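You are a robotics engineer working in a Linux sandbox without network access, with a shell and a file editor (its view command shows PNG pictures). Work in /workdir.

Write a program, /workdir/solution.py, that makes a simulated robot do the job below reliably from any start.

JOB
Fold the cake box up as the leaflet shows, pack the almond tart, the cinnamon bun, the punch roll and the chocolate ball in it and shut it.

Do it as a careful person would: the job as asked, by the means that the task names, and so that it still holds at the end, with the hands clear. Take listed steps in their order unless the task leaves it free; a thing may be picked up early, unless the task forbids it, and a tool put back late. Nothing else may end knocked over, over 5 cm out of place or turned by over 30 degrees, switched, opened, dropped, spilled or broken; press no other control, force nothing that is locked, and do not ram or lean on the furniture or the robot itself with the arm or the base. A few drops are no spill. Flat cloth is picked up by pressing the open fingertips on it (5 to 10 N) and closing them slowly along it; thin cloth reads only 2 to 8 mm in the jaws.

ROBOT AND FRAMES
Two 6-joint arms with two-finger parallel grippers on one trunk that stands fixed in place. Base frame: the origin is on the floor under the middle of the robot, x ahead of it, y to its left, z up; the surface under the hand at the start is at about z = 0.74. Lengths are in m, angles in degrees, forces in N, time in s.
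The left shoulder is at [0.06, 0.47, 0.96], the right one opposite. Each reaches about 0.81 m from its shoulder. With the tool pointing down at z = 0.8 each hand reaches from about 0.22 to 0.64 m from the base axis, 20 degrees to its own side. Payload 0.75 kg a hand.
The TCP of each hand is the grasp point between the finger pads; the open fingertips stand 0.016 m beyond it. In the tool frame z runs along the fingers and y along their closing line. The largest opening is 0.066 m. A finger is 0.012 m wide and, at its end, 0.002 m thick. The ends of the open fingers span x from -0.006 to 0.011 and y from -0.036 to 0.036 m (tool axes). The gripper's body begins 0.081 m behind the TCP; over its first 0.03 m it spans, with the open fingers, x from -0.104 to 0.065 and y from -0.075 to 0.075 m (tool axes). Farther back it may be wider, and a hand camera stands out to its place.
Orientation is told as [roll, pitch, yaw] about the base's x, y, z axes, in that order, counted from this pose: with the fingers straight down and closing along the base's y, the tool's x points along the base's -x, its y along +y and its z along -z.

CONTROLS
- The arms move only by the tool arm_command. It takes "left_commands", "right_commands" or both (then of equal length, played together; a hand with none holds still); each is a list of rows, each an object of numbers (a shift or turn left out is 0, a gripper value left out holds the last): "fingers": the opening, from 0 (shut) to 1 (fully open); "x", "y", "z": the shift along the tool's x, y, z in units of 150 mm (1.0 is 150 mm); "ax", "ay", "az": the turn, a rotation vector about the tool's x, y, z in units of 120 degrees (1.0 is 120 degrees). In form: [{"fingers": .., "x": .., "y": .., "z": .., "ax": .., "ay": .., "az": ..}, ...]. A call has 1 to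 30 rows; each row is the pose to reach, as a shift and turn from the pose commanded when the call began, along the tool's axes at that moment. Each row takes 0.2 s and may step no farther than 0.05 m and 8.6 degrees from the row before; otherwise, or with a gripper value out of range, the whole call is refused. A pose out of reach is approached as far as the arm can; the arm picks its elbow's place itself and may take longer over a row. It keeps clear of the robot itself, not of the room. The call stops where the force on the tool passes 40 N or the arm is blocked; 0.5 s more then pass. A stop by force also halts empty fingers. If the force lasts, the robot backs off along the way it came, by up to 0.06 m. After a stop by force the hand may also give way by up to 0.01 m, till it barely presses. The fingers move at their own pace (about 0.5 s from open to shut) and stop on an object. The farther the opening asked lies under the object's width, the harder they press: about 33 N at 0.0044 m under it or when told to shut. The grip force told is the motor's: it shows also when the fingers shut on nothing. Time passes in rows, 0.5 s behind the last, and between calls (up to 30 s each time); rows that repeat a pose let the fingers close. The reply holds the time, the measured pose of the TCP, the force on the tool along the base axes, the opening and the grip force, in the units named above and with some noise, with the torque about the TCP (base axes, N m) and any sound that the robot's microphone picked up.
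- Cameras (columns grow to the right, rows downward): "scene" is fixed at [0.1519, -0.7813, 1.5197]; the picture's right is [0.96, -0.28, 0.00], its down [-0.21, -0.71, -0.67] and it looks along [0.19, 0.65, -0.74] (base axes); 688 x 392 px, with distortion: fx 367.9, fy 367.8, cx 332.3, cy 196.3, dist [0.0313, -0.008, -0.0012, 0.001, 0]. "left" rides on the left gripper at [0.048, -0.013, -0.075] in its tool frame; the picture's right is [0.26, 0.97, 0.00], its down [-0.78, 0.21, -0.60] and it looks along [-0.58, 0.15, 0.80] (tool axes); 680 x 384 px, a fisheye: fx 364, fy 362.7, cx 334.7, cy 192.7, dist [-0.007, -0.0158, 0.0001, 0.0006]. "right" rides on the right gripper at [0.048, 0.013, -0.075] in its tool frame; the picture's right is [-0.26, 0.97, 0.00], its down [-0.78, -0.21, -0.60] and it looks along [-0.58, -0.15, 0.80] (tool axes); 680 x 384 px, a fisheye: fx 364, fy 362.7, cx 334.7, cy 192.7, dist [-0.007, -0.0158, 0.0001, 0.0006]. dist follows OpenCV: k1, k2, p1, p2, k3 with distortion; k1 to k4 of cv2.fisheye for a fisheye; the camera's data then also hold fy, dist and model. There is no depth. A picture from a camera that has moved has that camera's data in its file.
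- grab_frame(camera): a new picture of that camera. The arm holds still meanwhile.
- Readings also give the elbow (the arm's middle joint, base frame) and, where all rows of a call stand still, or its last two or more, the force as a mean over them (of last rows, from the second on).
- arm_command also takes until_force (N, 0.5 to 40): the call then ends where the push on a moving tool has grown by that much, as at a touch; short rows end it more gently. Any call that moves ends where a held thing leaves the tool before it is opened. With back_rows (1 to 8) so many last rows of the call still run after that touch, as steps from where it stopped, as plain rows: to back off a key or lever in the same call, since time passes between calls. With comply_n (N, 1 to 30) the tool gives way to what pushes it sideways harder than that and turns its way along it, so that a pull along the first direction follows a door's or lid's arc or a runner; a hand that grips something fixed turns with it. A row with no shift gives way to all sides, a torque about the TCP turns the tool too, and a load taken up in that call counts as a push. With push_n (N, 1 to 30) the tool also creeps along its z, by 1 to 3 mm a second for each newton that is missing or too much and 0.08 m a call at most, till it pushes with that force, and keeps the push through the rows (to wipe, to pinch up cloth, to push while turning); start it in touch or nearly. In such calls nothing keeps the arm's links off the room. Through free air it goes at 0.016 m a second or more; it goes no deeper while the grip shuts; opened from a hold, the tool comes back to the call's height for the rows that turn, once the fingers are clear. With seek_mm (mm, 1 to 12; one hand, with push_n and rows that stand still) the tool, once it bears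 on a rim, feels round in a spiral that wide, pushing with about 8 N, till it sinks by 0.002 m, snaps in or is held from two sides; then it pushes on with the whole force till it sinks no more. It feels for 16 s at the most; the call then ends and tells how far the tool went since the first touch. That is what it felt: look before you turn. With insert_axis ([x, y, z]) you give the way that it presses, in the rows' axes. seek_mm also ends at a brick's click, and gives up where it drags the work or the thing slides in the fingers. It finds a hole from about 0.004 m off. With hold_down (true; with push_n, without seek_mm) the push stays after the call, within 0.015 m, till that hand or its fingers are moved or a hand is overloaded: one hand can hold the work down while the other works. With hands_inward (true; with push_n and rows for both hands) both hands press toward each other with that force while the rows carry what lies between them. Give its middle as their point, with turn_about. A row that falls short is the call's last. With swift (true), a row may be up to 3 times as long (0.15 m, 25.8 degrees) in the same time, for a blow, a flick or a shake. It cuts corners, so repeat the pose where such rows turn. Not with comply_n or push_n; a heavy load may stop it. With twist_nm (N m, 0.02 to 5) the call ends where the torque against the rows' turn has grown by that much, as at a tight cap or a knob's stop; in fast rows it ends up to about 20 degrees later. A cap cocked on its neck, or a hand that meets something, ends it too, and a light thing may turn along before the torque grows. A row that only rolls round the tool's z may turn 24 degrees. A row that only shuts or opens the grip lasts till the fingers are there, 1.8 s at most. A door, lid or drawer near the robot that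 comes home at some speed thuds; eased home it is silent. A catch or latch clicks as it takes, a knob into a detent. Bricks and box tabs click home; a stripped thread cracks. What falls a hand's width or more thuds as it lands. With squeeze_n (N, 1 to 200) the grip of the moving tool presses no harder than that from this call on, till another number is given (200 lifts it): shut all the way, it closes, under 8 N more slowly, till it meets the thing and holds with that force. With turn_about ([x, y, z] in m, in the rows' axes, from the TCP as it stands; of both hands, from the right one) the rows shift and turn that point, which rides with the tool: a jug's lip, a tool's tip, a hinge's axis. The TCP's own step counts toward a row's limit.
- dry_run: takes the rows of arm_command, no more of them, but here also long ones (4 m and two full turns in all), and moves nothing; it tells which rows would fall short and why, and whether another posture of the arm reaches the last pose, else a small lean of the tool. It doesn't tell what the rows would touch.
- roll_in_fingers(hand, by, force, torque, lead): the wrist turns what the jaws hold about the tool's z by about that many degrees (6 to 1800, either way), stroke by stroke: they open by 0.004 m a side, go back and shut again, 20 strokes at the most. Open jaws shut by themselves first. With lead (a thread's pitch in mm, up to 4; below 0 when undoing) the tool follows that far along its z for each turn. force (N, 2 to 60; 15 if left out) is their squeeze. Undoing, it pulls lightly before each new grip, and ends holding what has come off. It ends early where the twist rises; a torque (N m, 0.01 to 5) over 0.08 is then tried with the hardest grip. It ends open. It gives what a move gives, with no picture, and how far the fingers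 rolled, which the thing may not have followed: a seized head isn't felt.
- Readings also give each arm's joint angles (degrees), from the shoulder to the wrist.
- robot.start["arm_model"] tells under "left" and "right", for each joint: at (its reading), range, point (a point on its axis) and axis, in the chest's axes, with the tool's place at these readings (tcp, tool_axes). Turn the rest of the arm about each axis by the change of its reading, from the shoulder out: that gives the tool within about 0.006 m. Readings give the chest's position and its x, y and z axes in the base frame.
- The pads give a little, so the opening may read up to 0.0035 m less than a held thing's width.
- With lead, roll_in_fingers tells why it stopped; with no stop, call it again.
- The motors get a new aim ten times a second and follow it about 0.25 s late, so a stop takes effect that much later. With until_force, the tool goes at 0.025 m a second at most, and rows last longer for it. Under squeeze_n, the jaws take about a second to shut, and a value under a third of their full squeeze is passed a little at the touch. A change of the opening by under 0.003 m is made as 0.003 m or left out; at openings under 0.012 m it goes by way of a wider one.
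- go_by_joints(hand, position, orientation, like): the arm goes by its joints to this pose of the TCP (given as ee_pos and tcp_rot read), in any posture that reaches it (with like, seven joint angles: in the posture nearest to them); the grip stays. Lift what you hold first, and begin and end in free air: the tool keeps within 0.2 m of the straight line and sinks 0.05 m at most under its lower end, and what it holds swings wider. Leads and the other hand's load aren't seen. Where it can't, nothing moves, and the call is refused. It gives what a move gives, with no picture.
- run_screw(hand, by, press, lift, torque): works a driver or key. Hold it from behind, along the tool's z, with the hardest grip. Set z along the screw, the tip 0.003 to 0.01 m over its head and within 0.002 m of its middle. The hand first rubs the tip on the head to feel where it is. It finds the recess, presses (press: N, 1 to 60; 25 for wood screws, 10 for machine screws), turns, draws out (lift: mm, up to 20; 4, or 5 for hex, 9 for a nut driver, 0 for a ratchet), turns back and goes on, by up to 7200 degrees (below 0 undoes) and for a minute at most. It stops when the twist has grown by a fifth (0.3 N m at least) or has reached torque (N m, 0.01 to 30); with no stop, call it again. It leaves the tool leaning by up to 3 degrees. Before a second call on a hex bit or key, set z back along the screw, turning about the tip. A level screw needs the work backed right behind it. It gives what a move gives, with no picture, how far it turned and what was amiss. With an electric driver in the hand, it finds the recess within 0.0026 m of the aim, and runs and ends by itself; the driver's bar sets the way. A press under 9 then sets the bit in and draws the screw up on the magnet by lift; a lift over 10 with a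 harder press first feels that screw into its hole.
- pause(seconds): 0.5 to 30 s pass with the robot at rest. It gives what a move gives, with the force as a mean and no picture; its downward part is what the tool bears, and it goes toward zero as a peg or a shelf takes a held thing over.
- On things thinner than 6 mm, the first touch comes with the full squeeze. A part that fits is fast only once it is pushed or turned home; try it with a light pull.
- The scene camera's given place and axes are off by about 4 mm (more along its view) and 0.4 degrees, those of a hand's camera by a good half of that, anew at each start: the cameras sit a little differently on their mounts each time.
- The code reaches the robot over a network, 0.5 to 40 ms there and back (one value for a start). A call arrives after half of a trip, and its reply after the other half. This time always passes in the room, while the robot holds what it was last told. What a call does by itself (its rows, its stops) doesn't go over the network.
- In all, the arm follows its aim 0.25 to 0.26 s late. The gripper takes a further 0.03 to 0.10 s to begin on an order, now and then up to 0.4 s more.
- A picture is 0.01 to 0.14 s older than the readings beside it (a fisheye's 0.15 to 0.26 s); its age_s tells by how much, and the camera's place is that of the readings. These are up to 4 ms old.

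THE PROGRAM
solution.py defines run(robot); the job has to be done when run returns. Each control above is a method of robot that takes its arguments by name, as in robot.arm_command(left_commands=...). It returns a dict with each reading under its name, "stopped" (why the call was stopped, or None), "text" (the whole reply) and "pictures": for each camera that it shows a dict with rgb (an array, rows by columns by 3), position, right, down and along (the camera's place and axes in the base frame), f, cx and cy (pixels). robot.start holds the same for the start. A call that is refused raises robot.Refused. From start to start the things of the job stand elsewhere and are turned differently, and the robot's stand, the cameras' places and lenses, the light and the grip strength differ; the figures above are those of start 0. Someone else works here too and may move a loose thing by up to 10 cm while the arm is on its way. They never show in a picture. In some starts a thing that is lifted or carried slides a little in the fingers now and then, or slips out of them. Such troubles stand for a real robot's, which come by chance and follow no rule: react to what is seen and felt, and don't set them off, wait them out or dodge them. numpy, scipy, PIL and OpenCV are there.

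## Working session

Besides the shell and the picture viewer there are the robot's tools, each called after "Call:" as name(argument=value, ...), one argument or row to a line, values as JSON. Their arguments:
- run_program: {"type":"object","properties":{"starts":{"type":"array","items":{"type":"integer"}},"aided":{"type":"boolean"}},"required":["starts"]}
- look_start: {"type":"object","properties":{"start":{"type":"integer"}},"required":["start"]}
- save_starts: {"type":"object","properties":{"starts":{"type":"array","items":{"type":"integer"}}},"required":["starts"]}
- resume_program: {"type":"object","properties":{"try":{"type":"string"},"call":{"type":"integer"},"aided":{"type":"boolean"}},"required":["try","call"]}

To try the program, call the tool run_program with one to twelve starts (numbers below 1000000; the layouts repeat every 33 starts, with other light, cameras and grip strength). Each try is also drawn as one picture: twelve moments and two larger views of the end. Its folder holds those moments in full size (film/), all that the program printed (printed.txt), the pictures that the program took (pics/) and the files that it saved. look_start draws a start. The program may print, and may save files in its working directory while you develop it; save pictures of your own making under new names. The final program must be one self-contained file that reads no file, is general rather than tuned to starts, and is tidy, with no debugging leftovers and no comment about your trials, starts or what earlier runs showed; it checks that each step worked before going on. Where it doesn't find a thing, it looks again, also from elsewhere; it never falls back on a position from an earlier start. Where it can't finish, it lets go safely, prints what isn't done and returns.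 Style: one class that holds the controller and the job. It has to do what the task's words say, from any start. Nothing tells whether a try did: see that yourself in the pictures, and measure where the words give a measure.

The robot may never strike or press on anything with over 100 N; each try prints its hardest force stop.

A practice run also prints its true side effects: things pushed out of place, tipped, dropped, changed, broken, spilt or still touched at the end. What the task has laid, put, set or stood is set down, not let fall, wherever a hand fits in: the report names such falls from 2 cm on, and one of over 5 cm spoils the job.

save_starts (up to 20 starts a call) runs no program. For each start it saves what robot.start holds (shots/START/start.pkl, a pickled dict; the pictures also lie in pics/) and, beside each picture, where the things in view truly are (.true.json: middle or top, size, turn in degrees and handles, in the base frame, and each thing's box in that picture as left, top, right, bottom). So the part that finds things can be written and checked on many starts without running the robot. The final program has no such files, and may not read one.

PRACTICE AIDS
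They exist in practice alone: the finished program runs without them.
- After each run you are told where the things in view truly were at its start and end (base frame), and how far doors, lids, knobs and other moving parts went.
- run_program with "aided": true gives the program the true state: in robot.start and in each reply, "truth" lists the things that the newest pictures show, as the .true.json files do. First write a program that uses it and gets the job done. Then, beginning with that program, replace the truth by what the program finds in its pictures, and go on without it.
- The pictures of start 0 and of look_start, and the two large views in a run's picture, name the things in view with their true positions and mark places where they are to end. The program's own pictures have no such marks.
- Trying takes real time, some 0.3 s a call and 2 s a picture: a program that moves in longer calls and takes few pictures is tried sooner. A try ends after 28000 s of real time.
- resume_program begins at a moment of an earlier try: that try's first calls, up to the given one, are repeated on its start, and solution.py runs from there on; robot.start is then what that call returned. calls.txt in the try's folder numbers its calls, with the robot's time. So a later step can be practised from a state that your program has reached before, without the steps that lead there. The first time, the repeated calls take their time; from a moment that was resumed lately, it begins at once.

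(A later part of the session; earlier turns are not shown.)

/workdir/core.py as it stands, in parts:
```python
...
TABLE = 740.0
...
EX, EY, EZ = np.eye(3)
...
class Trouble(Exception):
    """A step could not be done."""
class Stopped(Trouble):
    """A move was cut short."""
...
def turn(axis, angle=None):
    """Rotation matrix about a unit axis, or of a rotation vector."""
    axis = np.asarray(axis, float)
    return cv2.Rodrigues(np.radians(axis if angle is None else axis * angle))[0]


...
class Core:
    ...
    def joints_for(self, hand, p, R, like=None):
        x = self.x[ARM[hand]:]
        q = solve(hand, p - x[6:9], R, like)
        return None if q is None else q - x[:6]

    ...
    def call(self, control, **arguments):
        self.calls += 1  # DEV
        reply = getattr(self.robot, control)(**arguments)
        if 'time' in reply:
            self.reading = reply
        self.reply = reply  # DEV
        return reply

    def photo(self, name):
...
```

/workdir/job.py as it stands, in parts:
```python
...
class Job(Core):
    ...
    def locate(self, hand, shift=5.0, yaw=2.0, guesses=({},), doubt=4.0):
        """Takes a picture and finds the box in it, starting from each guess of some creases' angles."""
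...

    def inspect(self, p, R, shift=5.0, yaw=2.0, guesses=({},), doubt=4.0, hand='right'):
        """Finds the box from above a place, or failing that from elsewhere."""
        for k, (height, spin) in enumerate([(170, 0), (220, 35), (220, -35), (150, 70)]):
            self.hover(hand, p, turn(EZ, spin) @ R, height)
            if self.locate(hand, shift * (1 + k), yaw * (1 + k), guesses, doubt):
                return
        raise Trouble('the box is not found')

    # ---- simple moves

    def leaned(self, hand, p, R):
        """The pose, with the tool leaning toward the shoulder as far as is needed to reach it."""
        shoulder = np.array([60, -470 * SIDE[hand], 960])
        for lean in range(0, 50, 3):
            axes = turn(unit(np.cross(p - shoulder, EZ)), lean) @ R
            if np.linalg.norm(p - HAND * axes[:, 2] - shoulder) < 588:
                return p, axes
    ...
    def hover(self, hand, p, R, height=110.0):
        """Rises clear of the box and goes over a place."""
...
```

Call:
resume_program(
  try="042_start28",
  call=257,
  aided=true,
)

```text
start 28: the program crashed; ended at 357 s after 49 calls; force stops 0; side effects: none; picture: runs/043_start28/film.png
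truly, at the start (base frame, m): cake box middle [0.349, -0.249, 0.741], turned 167.0 degrees; almond tart middle [0.412, 0.036, 0.752], turned 81.0 degrees; cake box inside top [0.349, -0.25, 0.742], turned 167.0 degrees; cinnamon bun middle [0.583, 0.078, 0.753], turned -101.0 degrees; punch roll middle [0.266, 0.167, 0.752], turned 53.0 degrees; chocolate ball middle [0.298, 0.084, 0.756], turned -142.0 degrees; cake box right side middle [0.242, -0.225, 0.741], turned to -0.0 degrees (shut 90.0, open 0.0); cake box front wall middle [0.374, -0.138, 0.741], turned to -0.0 degrees (shut 90.0, open 0.0); cake box back wall middle [0.324, -0.359, 0.741], turned to -0.0 degrees (shut 90.0, open 0.0); cake box left side middle [0.456, -0.273, 0.741], turned to -0.0 degrees (shut 90.0, open 0.0); cake box right front ear middle [0.267, -0.113, 0.741], turned to -0.0 degrees (shut 90.0, open 0.0); cake box inner wall middle [0.386, -0.083, 0.741], turned to -0.0 degrees (shut 90.0, open 0.0); cake box wall top middle [0.38, -0.111, 0.741], turned to -0.0 degrees (shut 90.0, open 0.0); cake box right back ear middle [0.218, -0.334, 0.741], turned to 0.0 degrees (shut 90.0, open 0.0); cake box left front ear middle [0.481, -0.162, 0.741], turned to -0.0 degrees (shut 90.0, open 0.0); cake box left back ear middle [0.431, -0.382, 0.741], turned to 0.0 degrees (shut 90.0, open 0.0)
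truly, at the end (base frame, m): cake box middle [0.357, -0.201, 0.741], turned 179.0 degrees; almond tart middle [0.412, 0.036, 0.752], turned 81.0 degrees; cake box inside top [0.357, -0.202, 0.742], turned 179.0 degrees; cinnamon bun middle [0.583, 0.078, 0.753], turned -101.0 degrees; punch roll middle [0.266, 0.167, 0.752], turned 53.0 degrees; chocolate ball middle [0.298, 0.084, 0.756], turned -142.0 degrees; cake box right front ear middle [0.258, -0.091, 0.766], turned to -34.5 degrees (shut 90.0, open 0.0); cake box front wall middle [0.359, -0.088, 0.741], turned to 0.6 degrees (shut 90.0, open 0.0); cake box wall top middle [0.359, -0.06, 0.742], turned to 0.0 degrees (shut 90.0, open 0.0); cake box inner wall middle [0.359, -0.032, 0.742], turned to -0.0 degrees (shut 90.0, open 0.0); cake box right side middle [0.273, -0.2, 0.767], turned to 88.1 degrees (shut 90.0, open 0.0); cake box left front ear middle [0.452, -0.09, 0.767], turned to -19.3 degrees (shut 90.0, open 0.0); cake box left side middle [0.441, -0.202, 0.767], turned to 89.5 degrees (shut 90.0, open 0.0); cake box right back ear middle [0.255, -0.307, 0.766], turned to -36.9 degrees (shut 90.0, open 0.0); cake box back wall middle [0.356, -0.314, 0.741], turned to -0.1 degrees (shut 90.0, open 0.0); cake box left back ear middle [0.449, -0.313, 0.767], turned to -19.8 degrees (shut 90.0, open 0.0)
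truly, parts that move: cake box right side turns from 90 (shut) to 0 (open) degrees: -0 at the start, -0 to 161.9 on the way, 88.1 at the end; cake box front wall turns from 90 (shut) to 0 (open) degrees: -0 at the start, -0 to 0.9 on the way, 0.6 at the end; cake box back wall turns from 90 (shut) to 0 (open) degrees: -0 at the start, -0.9 to 0.3 on the way, -0.1 at the end; cake box left side turns from 90 (shut) to 0 (open) degrees: -0 at the start, -0 to 156.8 on the way, 89.5 at the end; cake box right front ear turns from 90 (shut) to 0 (open) degrees: -0 at the start, -53.8 to 1.2 on the way, -34.5 at the end; cake box inner wall turns from 90 (shut) to 0 (open) degrees: -0 at the start, -0 to -0 on the way, -0 at the end; cake box wall top turns from 90 (shut) to 0 (open) degrees: -0 at the start, -0 to -0 on the way, 0 at the end; cake box right back ear turns from 90 (shut) to 0 (open) degrees: 0 at the start, -54.4 to 0.3 on the way, -36.9 at the end
[260] see right 0.96 box [ 356.9 -201.   179.3] err [-0.3  0.  -0. ] {'ear+': (48, -34), 'heel-': (-25, -20)} [141.0, 141.0, 140.0, 142.0, 137.0]
[265] pinched: tips [  55.5 -111.1   39.5] [  55.5 -111.1   39.5] op 0.0 g 22.7 F [-2. -4. -4.] | box [ 357.2 -201.   179.3] 0 {'side+': 88, 'side-': 90, 'ear+': -34, 'ear-': -19, 'heel+': -37, 'heel-': -20}
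[270] see right 0.96 box [ 357.1 -201.3  179.3] err [-0.1 -0.3  0. ] {'ear+': (47, -34), 'heel-': (-25, -20)} [230.0, 230.0, 230.0, 232.0, 226.0]
[275] pinched: tips [  57.9 -110.5   38.6] [  57.9 -110.5   38.6] op 0.0 g 22.9 F [-0. -3. -4.] | box [ 357.2 -201.   179.3] 0 {'side+': 88, 'side-': 90, 'ear+': -34, 'ear-': -19, 'heel+': -37, 'heel-': -20}
[280] see right 0.97 box [ 357.2 -201.2  179.2] err [-0.1 -0.2 -0.1] {'ear+': (46, -34), 'heel-': (-25, -20)} [244.0, 244.0, 244.0, 246.0, 238.0]
[285] pinched: tips [  58.2 -110.4   39.1] [  58.2 -110.4   39.1] op 0.0 g 21.0 F [ 1.  0. -3.] | box [ 357.2 -201.   179.3] 0 {'side+': 88, 'side-': 90, 'ear+': -34, 'ear-': -19, 'heel+': -37, 'heel-': -20}
[290] see right 0.97 box [ 357.2 -201.3  179.3] err [-0.  -0.3 -0. ] {'ear+': (45, -34), 'heel-': (-25, -20)} [232.0, 232.0, 232.0, 234.0, 228.0]
[295] pinched: tips [  57.7 -110.8   38.3] [  57.7 -110.8   38.3] op 0.0 g 22.3 F [1. 2. 1.] | box [ 357.2 -201.   179.3] 0 {'side+': 88, 'side-': 90, 'ear+': -34, 'ear-': -19, 'heel+': -37, 'heel-': -20}
[300] see right 0.97 box [ 357.2 -201.2  179.3] err [ 0.  -0.2 -0. ] {'ear+': (40, -34), 'heel-': (-25, -20)} [246.0, 246.0, 246.0, 248.0, 236.0]
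[305] pinched: tips [  60.8 -111.2   37.2] [  60.8 -111.2   37.2] op 0.0 g 22.8 F [ 2.  5. -0.] | box [ 357.2 -201.   179.3] 0 {'side+': 88, 'side-': 90, 'ear+': -34, 'ear-': -19, 'heel+': -37, 'heel-': -20}
Traceback (most recent call last):
  File "solution.py", line 6, in run
    s.fold_ear('ear+');s.fold_ear('ear-');s.save()
    ~~~~~~~~~~^^^^^^^^
  File "/workdir/job.py", line 392, in fold_ear
    raise Trouble(f'the {name} does not stay in')
core.Trouble: the ear+ does not stay in
```

```bash
cd /workdir && python3 mont.py 43 fit 2 0.55 0:4
```

```text
(no output)
```

View /workdir/v/a.png

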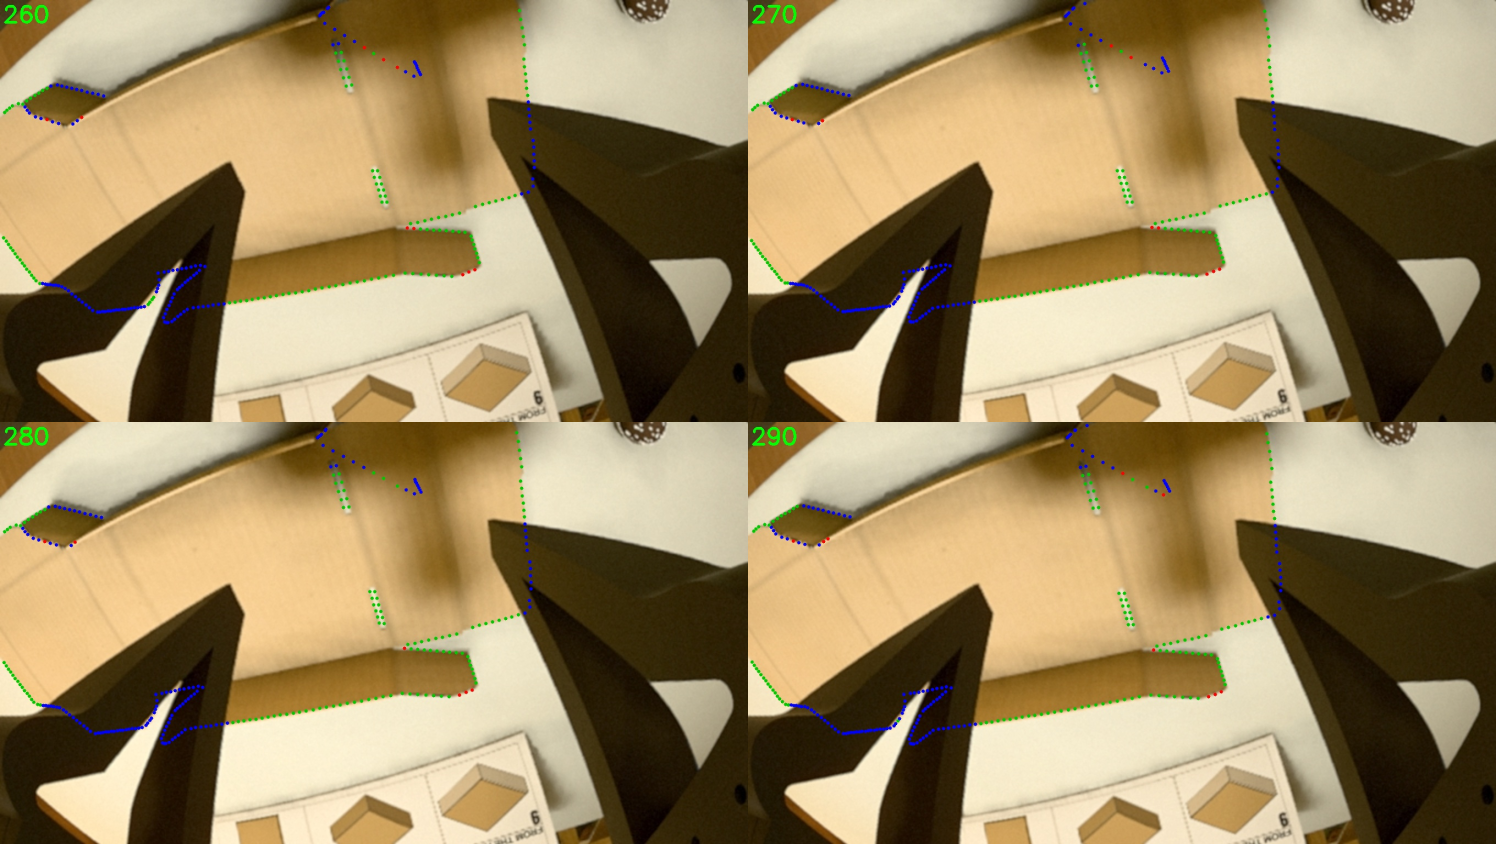

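```bash
cd /workdir && python3 - <<'EOF'
s=open('core.py').read()
s=s.replace('''        reply = getattr(self.robot, control)(**arguments)
''','''        try:
            reply = getattr(self.robot, control)(**arguments)
        except self.robot.Refused as refusal:
            print('REFUSED', control, refusal)  # DEV
            raise Stopped(str(refusal)) from refusal
''')
open('core.py','w').write(s)
s=open('job.py').read()
def rep(a,b,new):
    global s
    i=s.index(a);j=s.index(b,i) if b else len(s);s=s[:i]+new+s[j:]
rep("    def inspect(","    # ---- simple moves",'''    def vantages(self, hand, target, R):
        """Takes the hand to one place after another from which its camera sees the target."""
        for height, spin in ((170, 0), (170, 90), (170, -90), (220, 40), (220, -40), (170, 180), (200, 135), (200, -135)):
            axes = turn(EZ, spin) @ R
            p = np.r_[(target + 0.3 * height * axes[:, 0])[:2], TABLE + height]
            if p[0] > 235 and abs(self.joints_for(hand, *self.leaned(hand, p, axes))[5]) < 170:
                with suppress(Stopped):
                    self.hover(hand, p, axes, height)
                    yield

    def inspect(self, target, R, shift=5.0, yaw=2.0, guesses=({},), doubt=4.0, hand='right'):
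        """Finds the box in a picture of a place on it, or failing that from elsewhere."""
        for k, _ in enumerate(self.vantages(hand, target, R)):
            if self.locate(hand, shift * (1 + k), yaw * (1 + k), guesses, doubt):
                return
        raise Trouble('the box is not found')

''')
open('job.py','w').write(s)
EOF
```

```text
(no output)
```

Call:
resume_program(
  try="042_start28",
  call=257,
  aided=true,
)

```text
start 28: the program crashed; ended at 561 s after 203 calls; force stops 0; side effects: cake box is still touched; cake box front is still touched; cake box inner is still touched; picture: runs/044_start28/film.png
truly, at the start (base frame, m): cake box middle [0.349, -0.249, 0.741], turned 167.0 degrees; almond tart middle [0.412, 0.036, 0.752], turned 81.0 degrees; cake box inside top [0.349, -0.25, 0.742], turned 167.0 degrees; cinnamon bun middle [0.583, 0.078, 0.753], turned -101.0 degrees; punch roll middle [0.266, 0.167, 0.752], turned 53.0 degrees; chocolate ball middle [0.298, 0.084, 0.756], turned -142.0 degrees; cake box right side middle [0.242, -0.225, 0.741], turned to -0.0 degrees (shut 90.0, open 0.0); cake box front wall middle [0.374, -0.138, 0.741], turned to -0.0 degrees (shut 90.0, open 0.0); cake box back wall middle [0.324, -0.359, 0.741], turned to -0.0 degrees (shut 90.0, open 0.0); cake box left side middle [0.456, -0.273, 0.741], turned to -0.0 degrees (shut 90.0, open 0.0); cake box right front ear middle [0.267, -0.113, 0.741], turned to -0.0 degrees (shut 90.0, open 0.0); cake box inner wall middle [0.386, -0.083, 0.741], turned to -0.0 degrees (shut 90.0, open 0.0); cake box wall top middle [0.38, -0.111, 0.741], turned to -0.0 degrees (shut 90.0, open 0.0); cake box right back ear middle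 [0.218, -0.334, 0.741], turned to 0.0 degrees (shut 90.0, open 0.0); cake box left front ear middle [0.481, -0.162, 0.741], turned to -0.0 degrees (shut 90.0, open 0.0); cake box left back ear middle [0.431, -0.382, 0.741], turned to 0.0 degrees (shut 90.0, open 0.0)
truly, at the end (base frame, m): cake box middle [0.337, -0.133, 0.741], turned 180.0 degrees; almond tart middle [0.413, 0.05, 0.752], turned 73.0 degrees; cake box inside top [0.337, -0.134, 0.742], turned 180.0 degrees; cinnamon bun middle [0.583, 0.078, 0.753], turned -101.0 degrees; punch roll middle [0.266, 0.167, 0.752], turned 53.0 degrees; chocolate ball middle [0.298, 0.084, 0.756], turned -142.0 degrees; cake box wall top middle [0.337, -0.047, 0.795], turned to 16.0 degrees (shut 90.0, open 0.0); cake box inner wall middle [0.337, -0.062, 0.776], turned to 130.0 degrees (shut 90.0, open 0.0); cake box front wall middle [0.337, -0.046, 0.767], turned to 90.4 degrees (shut 90.0, open 0.0); cake box left front ear middle [0.392, -0.048, 0.768], turned to 89.9 degrees (shut 90.0, open 0.0); cake box right front ear middle [0.281, -0.048, 0.768], turned to 89.9 degrees (shut 90.0, open 0.0); cake box back wall middle [0.336, -0.246, 0.741], turned to 0.0 degrees (shut 90.0, open 0.0); cake box left side middle [0.421, -0.133, 0.767], turned to 87.1 degrees (shut 90.0, open 0.0); cake box right side middle [0.252, -0.133, 0.767], turned to 87.1 degrees (shut 90.0, open 0.0); cake box left back ear middle [0.43, -0.244, 0.766], turned to -19.7 degrees (shut 90.0, open 0.0); cake box right back ear middle [0.235, -0.24, 0.766], turned to -36.6 degrees (shut 90.0, open 0.0)
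truly, parts that move: cake box right side turns from 90 (shut) to 0 (open) degrees: -0 at the start, -0 to 89.1 on the way, 87.1 at the end; cake box front wall turns from 90 (shut) to 0 (open) degrees: -0 at the start, -1.6 to 90.4 on the way, 90.4 at the end; cake box back wall turns from 90 (shut) to 0 (open) degrees: -0 at the start, -0.6 to 0.3 on the way, 0 at the end; cake box left side turns from 90 (shut) to 0 (open) degrees: -0 at the start, -0 to 91.5 on the way, 87.1 at the end; cake box right front ear turns from 90 (shut) to 0 (open) degrees: -0 at the start, -34.5 to 160.4 on the way, 89.9 at the end; cake box inner wall turns from 90 (shut) to 0 (open) degrees: -0 at the start, -0.1 to 130 on the way, 130 at the end; cake box wall top turns from 90 (shut) to 0 (open) degrees: -0 at the start, -2.7 to 16 on the way, 16 at the end; cake box right back ear turns from 90 (shut) to 0 (open) degrees: 0 at the start, -36.9 to 0 on the way, -36.6 at the end
e-': 80, 'ear+': 85, 'ear-': 82, 'heel+': -37, 'heel-': -20}
[450] sleeve 80 66 press -2: tips [  -0.7 -100.3   43.2] [ -1.  -75.8  70.1] op 36.5 g 0.5 F [ 5. -7.  1.] | box [ 336.4 -133.1  179.8] 0 {'front': 74, 'top': 4, 'inner': 80, 'side+': 84, 'side-': 80, 'ear+': 87, 'ear-': 86, 'heel+': -37, 'heel-': -20}
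[451] sleeve 88 76 press 5: tips [ -1.3 -92.7  33.9] [ -1.8 -65.2  64.3] op 41.0 g 1.3 F [ 4. -8.  5.] | box [ 336.4 -133.1  179.8] 0 {'front': 82, 'top': 4, 'inner': 86, 'side+': 84, 'side-': 80, 'ear+': 88, 'ear-': 90, 'heel+': -37, 'heel-': -20}
[455] sleeve 89 100 press -1: tips [  1.4 -90.7  24.9] [  0.9 -60.4  51. ] op 40.0 g 0.1 F [ 2. -4.  2.] | box [ 336.4 -132.9  179.8] 0 {'front': 85, 'top': 6, 'inner': 105, 'side+': 86, 'side-': 86, 'ear+': 89, 'ear-': 89, 'heel+': -37, 'heel-': -20}
[459] sleeve 89 125 press 1: tips [  2.1 -91.   24.3] [  2.  -63.2  39.2] op 31.6 g 0.6 F [ 3. -3.  2.] | box [ 336.6 -133.   179.8] 0 {'front': 89, 'top': 8, 'inner': 124, 'side+': 87, 'side-': 87, 'ear+': 90, 'ear-': 90, 'heel+': -37, 'heel-': -20}
[460] STOP stopped in row 5 (left hand): the held thing left the tool; the commanded pose is now the measured one: tips [  1.8 -88.6  29. ] [  1.8 -68.6  34.8] op 20.8 g 2.7 F [-2.  4.  1.] | box [ 336.6 -133.   179.8] 0 {'front': 90, 'top': 16, 'inner': 130, 'side+': 87, 'side-': 87, 'ear+': 90, 'ear-': 90, 'heel+': -37, 'heel-': -20}
Traceback (most recent call last):
  File "solution.py", line 12, in run
    s.roll_front();s.photo('scene');s.photo('left');s.save()
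    ~~~~~~~~~~~~^^
  File "/workdir/job.py", line 463, in roll_front
    self.push('left', pose(front, fold), force)
    ~~~~~~~~~^^^^^^^^^^^^^^^^^^^^^^^^^^^^^^^^^^
  File "/workdir/job.py", line 180, in push
    self.move(hand, [pose], speed=6, spin=4, jaws=4, press=force, wait=1)
    ~~~~~~~~~^^^^^^^^^^^^^^^^^^^^^^^^^^^^^^^^^^^^^^^^^^^^^^^^^^^^^^^^^^^^
  File "/workdir/core.py", line 507, in move
    self.send({hand: rows + rows[-1:] * wait}, **options)
    ~~~~~~~~~^^^^^^^^^^^^^^^^^^^^^^^^^^^^^^^^^^^^^^^^^^^^
  File "/workdir/core.py", line 481, in send
    raise Stopped(reply['stopped'] or 'a place is out of reach')
core.Stopped: stopped in row 5 (left hand): the held thing left the tool; the commanded pose is now the measured one
```

```bash
cd /workdir && cat runs/044_start28/printed.txt | cut -c1-230 | grep -v -e rolled -e closed | sed "s/, 'heel+': -3[67], 'heel-': -20//" | head -52
```

```text
[260] see right 0.97 box [ 358.  -200.9  179.3] err [0.8 0.2 0. ] {'ear+': (-37, -34), 'heel-': (-26, -20)} [325.0, 317.0, 319.0, 319.0, 285.0]
[265] pinched: tips [  94.3 -120.5   36.8] [  93.5 -120.7   36.8] op 0.8 g 28.9 F [ 0. -0.  0.] | box [ 356.8 -203.   178.7] 0 {'side+': 88, 'side-': 89, 'ear+': -15, 'ear-': -19}
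[266] bent: tips [ 71.3 -50.1  37.4] [ 72.  -49.9  37.4] op 0.8 g 29.2 F [-3. -3.  2.] | box [ 355.2 -203.   178. ] 0 {'side+': 89, 'side-': 89, 'ear+': 160, 'ear-': -19}
[272] see right 0.98 box [ 355.  -202.3  178.3] err [ 0.6  0.5 -0.1] {'ear+': (79, 82), 'heel-': (-26, -20)} [284.0, 305.0, 307.0, 319.0, 324.0]
[275] see right 0.91 box [ 353.7 -202.5  178.4] err [-0.7  0.4 -0. ] {'ear-': (-20, -19), 'heel-': (-26, -20)} [223.0, 222.0, 165.0, 161.0, 179.0]
[280] pinched: tips [ -92.  -117.4   36.2] [ -91.2 -117.7   36.2] op 0.8 g 29.1 F [-5. -7.  0.] | box [ 354.6 -202.9  178.3] 0 {'side+': 89, 'side-': 91, 'ear+': 82, 'ear-': -16, 'heel-': -20}
[281] bent: tips [-65.3 -57.1  35.9] [-66.  -56.7  35.9] op 0.8 g 28.9 F [7. 4. 4.] | box [ 372.  -221.4  191.3] 0 {'side+': 89, 'side-': 91, 'ear+': 82, 'ear-': 149}
[287] see right 0.79 box [ 364.  -217.4  187.3] err [-2.2 -0.9  0.2] {'ear-': (21, 76), 'heel-': (-26, -20)} [50.0, 48.0, 114.0, 104.0, 105.0]
[292] pinched: tips [ -68.7 -118.9   36.4] [ -68.7 -118.9   36.4] op 0.0 g 20.6 F [1. 0. 0.] | box [ 366.2 -216.5  187.1] 0 {'side+': 89, 'side-': 91, 'ear+': 82, 'ear-': 76}
[297] see right 0.88 box [ 364.8 -216.6  187.2] err [-1.4 -0.   0.1] {'ear-': (80, 76), 'heel-': (-26, -20)} [110.0, 124.0, 162.0, 149.0, 183.0]
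checkpoint  297 t 362.5
[300] see right 0.90 box [ 365.3 -216.9  187. ] err [-0.9 -0.4 -0. ] {'top': (0, 0), 'inner': (0, 0), 'ear+': (79, 82), 'heel-': (-26, -20)} 
[303] see right 0.98 box [ 364.9 -217.2  186.8] err [-1.2 -0.6 -0.3] {'ear+': (79, 82), 'heel-': (-26, -20)} 
[310] inner down: in (-10.7, 2.8) out (55.2, 0.9) op 65.9 g 1.0 F -2,27 | -0.0 0.4 -0.0
[311] inner squeeze: in (-10.0, 2.8) out (52.5, 1.0) op 62.6 g 17.6 F 5,28 | -0.0 0.6 -0.1
[312] STOP time: 378.3
left_ee_pos: [0.2995, 0.4005, 1.0]
left_tcp_rot: [0.2, -0.2, -0.3]
left_contact_force: [2.1, -0.6, 0.6]
left_mean force: [1.76, -0.21, 0.77]
left_moment: [0.0, 0.08, -0.02]
left_opening: 0: tips [  -1.1 -196.2    1.5] [  -0.5 -136.5    3. ] op 59.7 g 0.9 F [-1. -1.  2.] | box [ 366.1 -218.4  187.1] 0 {'side+': 89, 'side-': 91, 'ear+': 82, 'ear-': 76}
[317] see right 0.85 box [ 363.6 -224.9  187.9] err [ 0.6 -0.9  0.5] {'top': (0, 0), 'inner': (0, 0), 'ear+': (79, 82), 'heel-': (-26, -20)} [100.0, 75.0, 44.0, -12.0, -6.0, 8.0, 17.0]
[320] see right 0.98 box [ 362.6 -224.8  187.6] err [-0.4 -0.8  0.2] {'ear+': (79, 82), 'heel-': (-26, -20)} 
[327] inner down: in (-10.2, 2.5) out (55.3, 0.8) op 65.6 g 0.0 F -4,28 | -0.0 0.5 0.4
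[328] inner squeeze: in (-9.9, 2.5) out (52.4, 0.7) op 62.4 g 14.9 F 4,28 | -0.1 0.6 0.3
[329] STOP time: 396.5
left_ee_pos: [0.2995, 0.4005, 1.0]
left_tcp_rot: [0.2, -0.2, -0.3]
left_contact_force: [1.9, -0.1, 0.2]
left_mean force: [1.66, -0.24, 0.98]
left_moment: [-0.03, 0.09, -0.04]
left_opening:: tips [   3.2 -197.9    1.7] [   3.4 -135.8    3. ] op 62.1 g 0.0 F [-1. -1. -0.] | box [ 363.4 -225.5  187.7] 0 {'side+': 89, 'side-': 91, 'ear+': 82, 'ear-': 76}
[334] see right 0.74 box [ 359.7 -235.3  187.3] err [-2.6 -0.4 -1.1] {'top': (-1, 1), 'inner': (0, 1), 'heel-': (-26, -20)} [134.0, 93.0, 40.0, 25.0, -21.0, 28.0, 36.0]
[337] see right 0.96 box [ 360.  -235.2  187.5] err [-2.3 -0.2 -0.8] {'heel-': (-26, -20)} 
[344] inner down: in (-8.6, 2.5) out (57.3, 1.0) op 65.9 g 0.7 F -2,27 | -0.1 0.8 0.6
[345] inner squeeze: in (-8.5, 2.4) out (52.3, 0.7) op 60.8 g 11.6 F 4,29 | -0.1 0.9 0.6
[355] see right 0.80 box [ 357.6 -238.9  187.3] err [-2.9 -0.3 -0.8] {'top': (5, 1), 'inner': (5, 12), 'heel-': (-26, -20)} [115.0, 130.0, 121.0, 4.0, 53.0, -20.0, 2.0]
[363] inner down: in (-10.5, 2.5) out (55.4, 2.0) op 65.9 g 0.1 F 2,26 | -0.1 1.3 12.2
[374] see right 0.83 box [ 356.7 -249.3  187.3] err [-2.7  0.1 -0.7] {'top': (10, 0), 'inner': (11, 24), 'ear+': (79, 73), 'heel-': (-26, -20)} [60.0, 159.0, 148.0, 146.0, 26.0, -104.0, 50.0]
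[382] inner down: in (-9.1, 2.6) out (56.8, 2.4) op 65.9 g 0.1 F -1,24 | -0.0 0.4 24.0
[394] see right 0.83 box [ 355.2 -251.   187.5] err [-3.  -0.5 -0.5] {'top': (15, 1), 'inner': (16, 31), 'ear+': (79, 73), 'heel-': (-26, -20)} [90.0, 89.0, 150.0, 153.0, 84.0, 69.0, 49.0]
[402] inner down: in (-8.4, 2.5) out (52.4, 2.0) op 60.8 g 0.4 F -2,23 | -0.1 1.3 30.6
[407] inner slid: in (-8.3, 2.7) out (4.9, 2.6) op 13.2 g 2.6 F 2,26 | -0.1 11.8 70.1
[416] see right 0.71 box [ 355.9 -265.7  187.7] err [-2.6 -0.1 -0.3] {'top': (33, 1), 'inner': (34, 68), 'ear+': (79, 74), 'heel-': (-26, -20)} [55.0, 38.0, 56.0, 45.0, 49.0, 99.0, 123.0]
checkpoint  416 t 499.8
[421] pinched: tips [-82.3   1.   36.4] [-83.1   1.   36.4] op 0.8 g 28.3 F [-0.  0.  0.] | box [ 354.7 -264.8  187.6] 0 {'inner': 68, 'side+': 89, 'side-': 91, 'ear+': 74, 'ear-': 75}
[422] carried: tips [-81.9   1.3  36.3] [-82.7   1.3  36.3] op 0.8 g 29.1 F [1. 1. 3.] | box [ 335.2 -134.   180. ] 0 {'inner': 68, 'side+': 89, 'side-': 92, 'ear+': 74, 'ear-': 75}
[427] see right 0.78 box [ 334.7 -132.9  179.8] err [-0.5  1.  -0.1] {'inner': (35, 68), 'ear+': (79, 74)} 
checkpoint  427 t 515.2
[431] hold: tips [-34.   22.1   6.5] [31.9 22.1  5.9] op 65.9 g 0.4 F [ 3.  5. 20.] | box [ 335.8 -133.4  179.9] 0 {'inner': 68, 'side+': 89, 'side-': 91, 'ear+': 74, 'ear-': 75}
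checkpoint  431 t 521.7
```

```bash
cd /workdir && ls runs/044_start28 | head -8; grep -n -E '^ *(311|312|313|329)\b' runs/044_start28/calls.txt | cut -c1-400; tail -9 runs/044_start28/printed.txt >/dev/null; grep -E 'sleeve|raised|off|\] pinched' runs/044_start28/printed.txt | tail -12 | cut -c1-220; python3 mont.py 44 fit 3 0.37 287,297,334,374,416,427
```

```text
calls.txt
film
film.png
fit_0260.jpg
fit_0272.jpg
fit_0275.jpg
fit_0287.jpg
fit_0297.jpg
311:311 376.2 s arm_command
312:312 378.3 s arm_command
313:313 380.0 s arm_command
329:329 396.5 s arm_command
[280] pinched: tips [ -92.  -117.4   36.2] [ -91.2 -117.7   36.2] op 0.8 g 29.1 F [-5. -7.  0.] | box [ 354.6 -202.9  178.3] 0 {'side+': 89, 'side-': 91, 'ear+': 82, 'ear-': -16, 'heel-': -20}
[292] pinched: tips [ -68.7 -118.9   36.4] [ -68.7 -118.9   36.4] op 0.0 g 20.6 F [1. 0. 0.] | box [ 366.2 -216.5  187.1] 0 {'side+': 89, 'side-': 91, 'ear+': 82, 'ear-': 76, 'heel+': -37, 'heel-': -20}
[421] pinched: tips [-82.3   1.   36.4] [-83.1   1.   36.4] op 0.8 g 28.3 F [-0.  0.  0.] | box [ 354.7 -264.8  187.6] 0 {'inner': 68, 'side+': 89, 'side-': 91, 'ear+': 74, 'ear-': 75, 'heel+': -37, 'heel-': -20}
[436] pinched: tips [   2.8 -157.    32.2] [   2.8 -156.3   32.5] op 0.8 g 29.2 F [-6.  6. -0.] | box [ 336.2 -133.2  179.8] 0 {'inner': 66, 'side+': 89, 'side-': 91, 'ear+': 74, 'ear-': 75, 'heel+': -37, 'heel-': -20}
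[437] raised: tips [  1.7 -98.   89.6] [  1.7 -97.2  89.6] op 0.8 g 29.2 F [  9. -16.   0.] | box [ 336.4 -133.2  179.7] 0 {'front': 78, 'top': -2, 'inner': 17, 'side+': 84, 'side-': 80, 'ear+': 88, 'ear-': 87, 'heel+': 
[439] off: tips [   1.9 -152.9  148. ] [   2.1 -123.4  153.2] op 30.0 g 0.1 F [ 0.  1. -4.] | box [ 336.4 -133.2  179.7] 0 {'front': 36, 'inner': 43, 'side+': 84, 'side-': 80, 'ear+': 82, 'ear-': 76, 'heel+': -37, 'heel-
[443] sleeve 36 42 press 0: tips [   1.3 -162.6   32.7] [   1.  -138.4   59.6] op 36.2 g 0.1 F [ 4. -6.  2.] | box [ 336.4 -133.   179.8] 0 {'front': 36, 'inner': 49, 'side+': 84, 'side-': 80, 'ear+': 82, 'ear-': 76, 'he
[446] sleeve 60 60 press -2: tips [  -0.8 -124.3   45.9] [  -1.1 -100.2   72.9] op 36.2 g 0.1 F [-1. -0.  2.] | box [ 336.4 -133.   179.8] 0 {'front': 59, 'top': 2, 'inner': 70, 'side+': 84, 'side-': 80, 'ear+': 85, 'ear
[450] sleeve 80 66 press -2: tips [  -0.7 -100.3   43.2] [ -1.  -75.8  70.1] op 36.5 g 0.5 F [ 5. -7.  1.] | box [ 336.4 -133.1  179.8] 0 {'front': 74, 'top': 4, 'inner': 80, 'side+': 84, 'side-': 80, 'ear+': 87, 'ear-':
[451] sleeve 88 76 press 5: tips [ -1.3 -92.7  33.9] [ -1.8 -65.2  64.3] op 41.0 g 1.3 F [ 4. -8.  5.] | box [ 336.4 -133.1  179.8] 0 {'front': 82, 'top': 4, 'inner': 86, 'side+': 84, 'side-': 80, 'ear+': 88, 'ear-': 90,
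[455] sleeve 89 100 press -1: tips [  1.4 -90.7  24.9] [  0.9 -60.4  51. ] op 40.0 g 0.1 F [ 2. -4.  2.] | box [ 336.4 -132.9  179.8] 0 {'front': 85, 'top': 6, 'inner': 105, 'side+': 86, 'side-': 86, 'ear+': 89, 'ear-': 
[459] sleeve 89 125 press 1: tips [  2.1 -91.   24.3] [  2.  -63.2  39.2] op 31.6 g 0.6 F [ 3. -3.  2.] | box [ 336.6 -133.   179.8] 0 {'front': 89, 'top': 8, 'inner': 124, 'side+': 87, 'side-': 87, 'ear+': 90, 'ear-': 9
```

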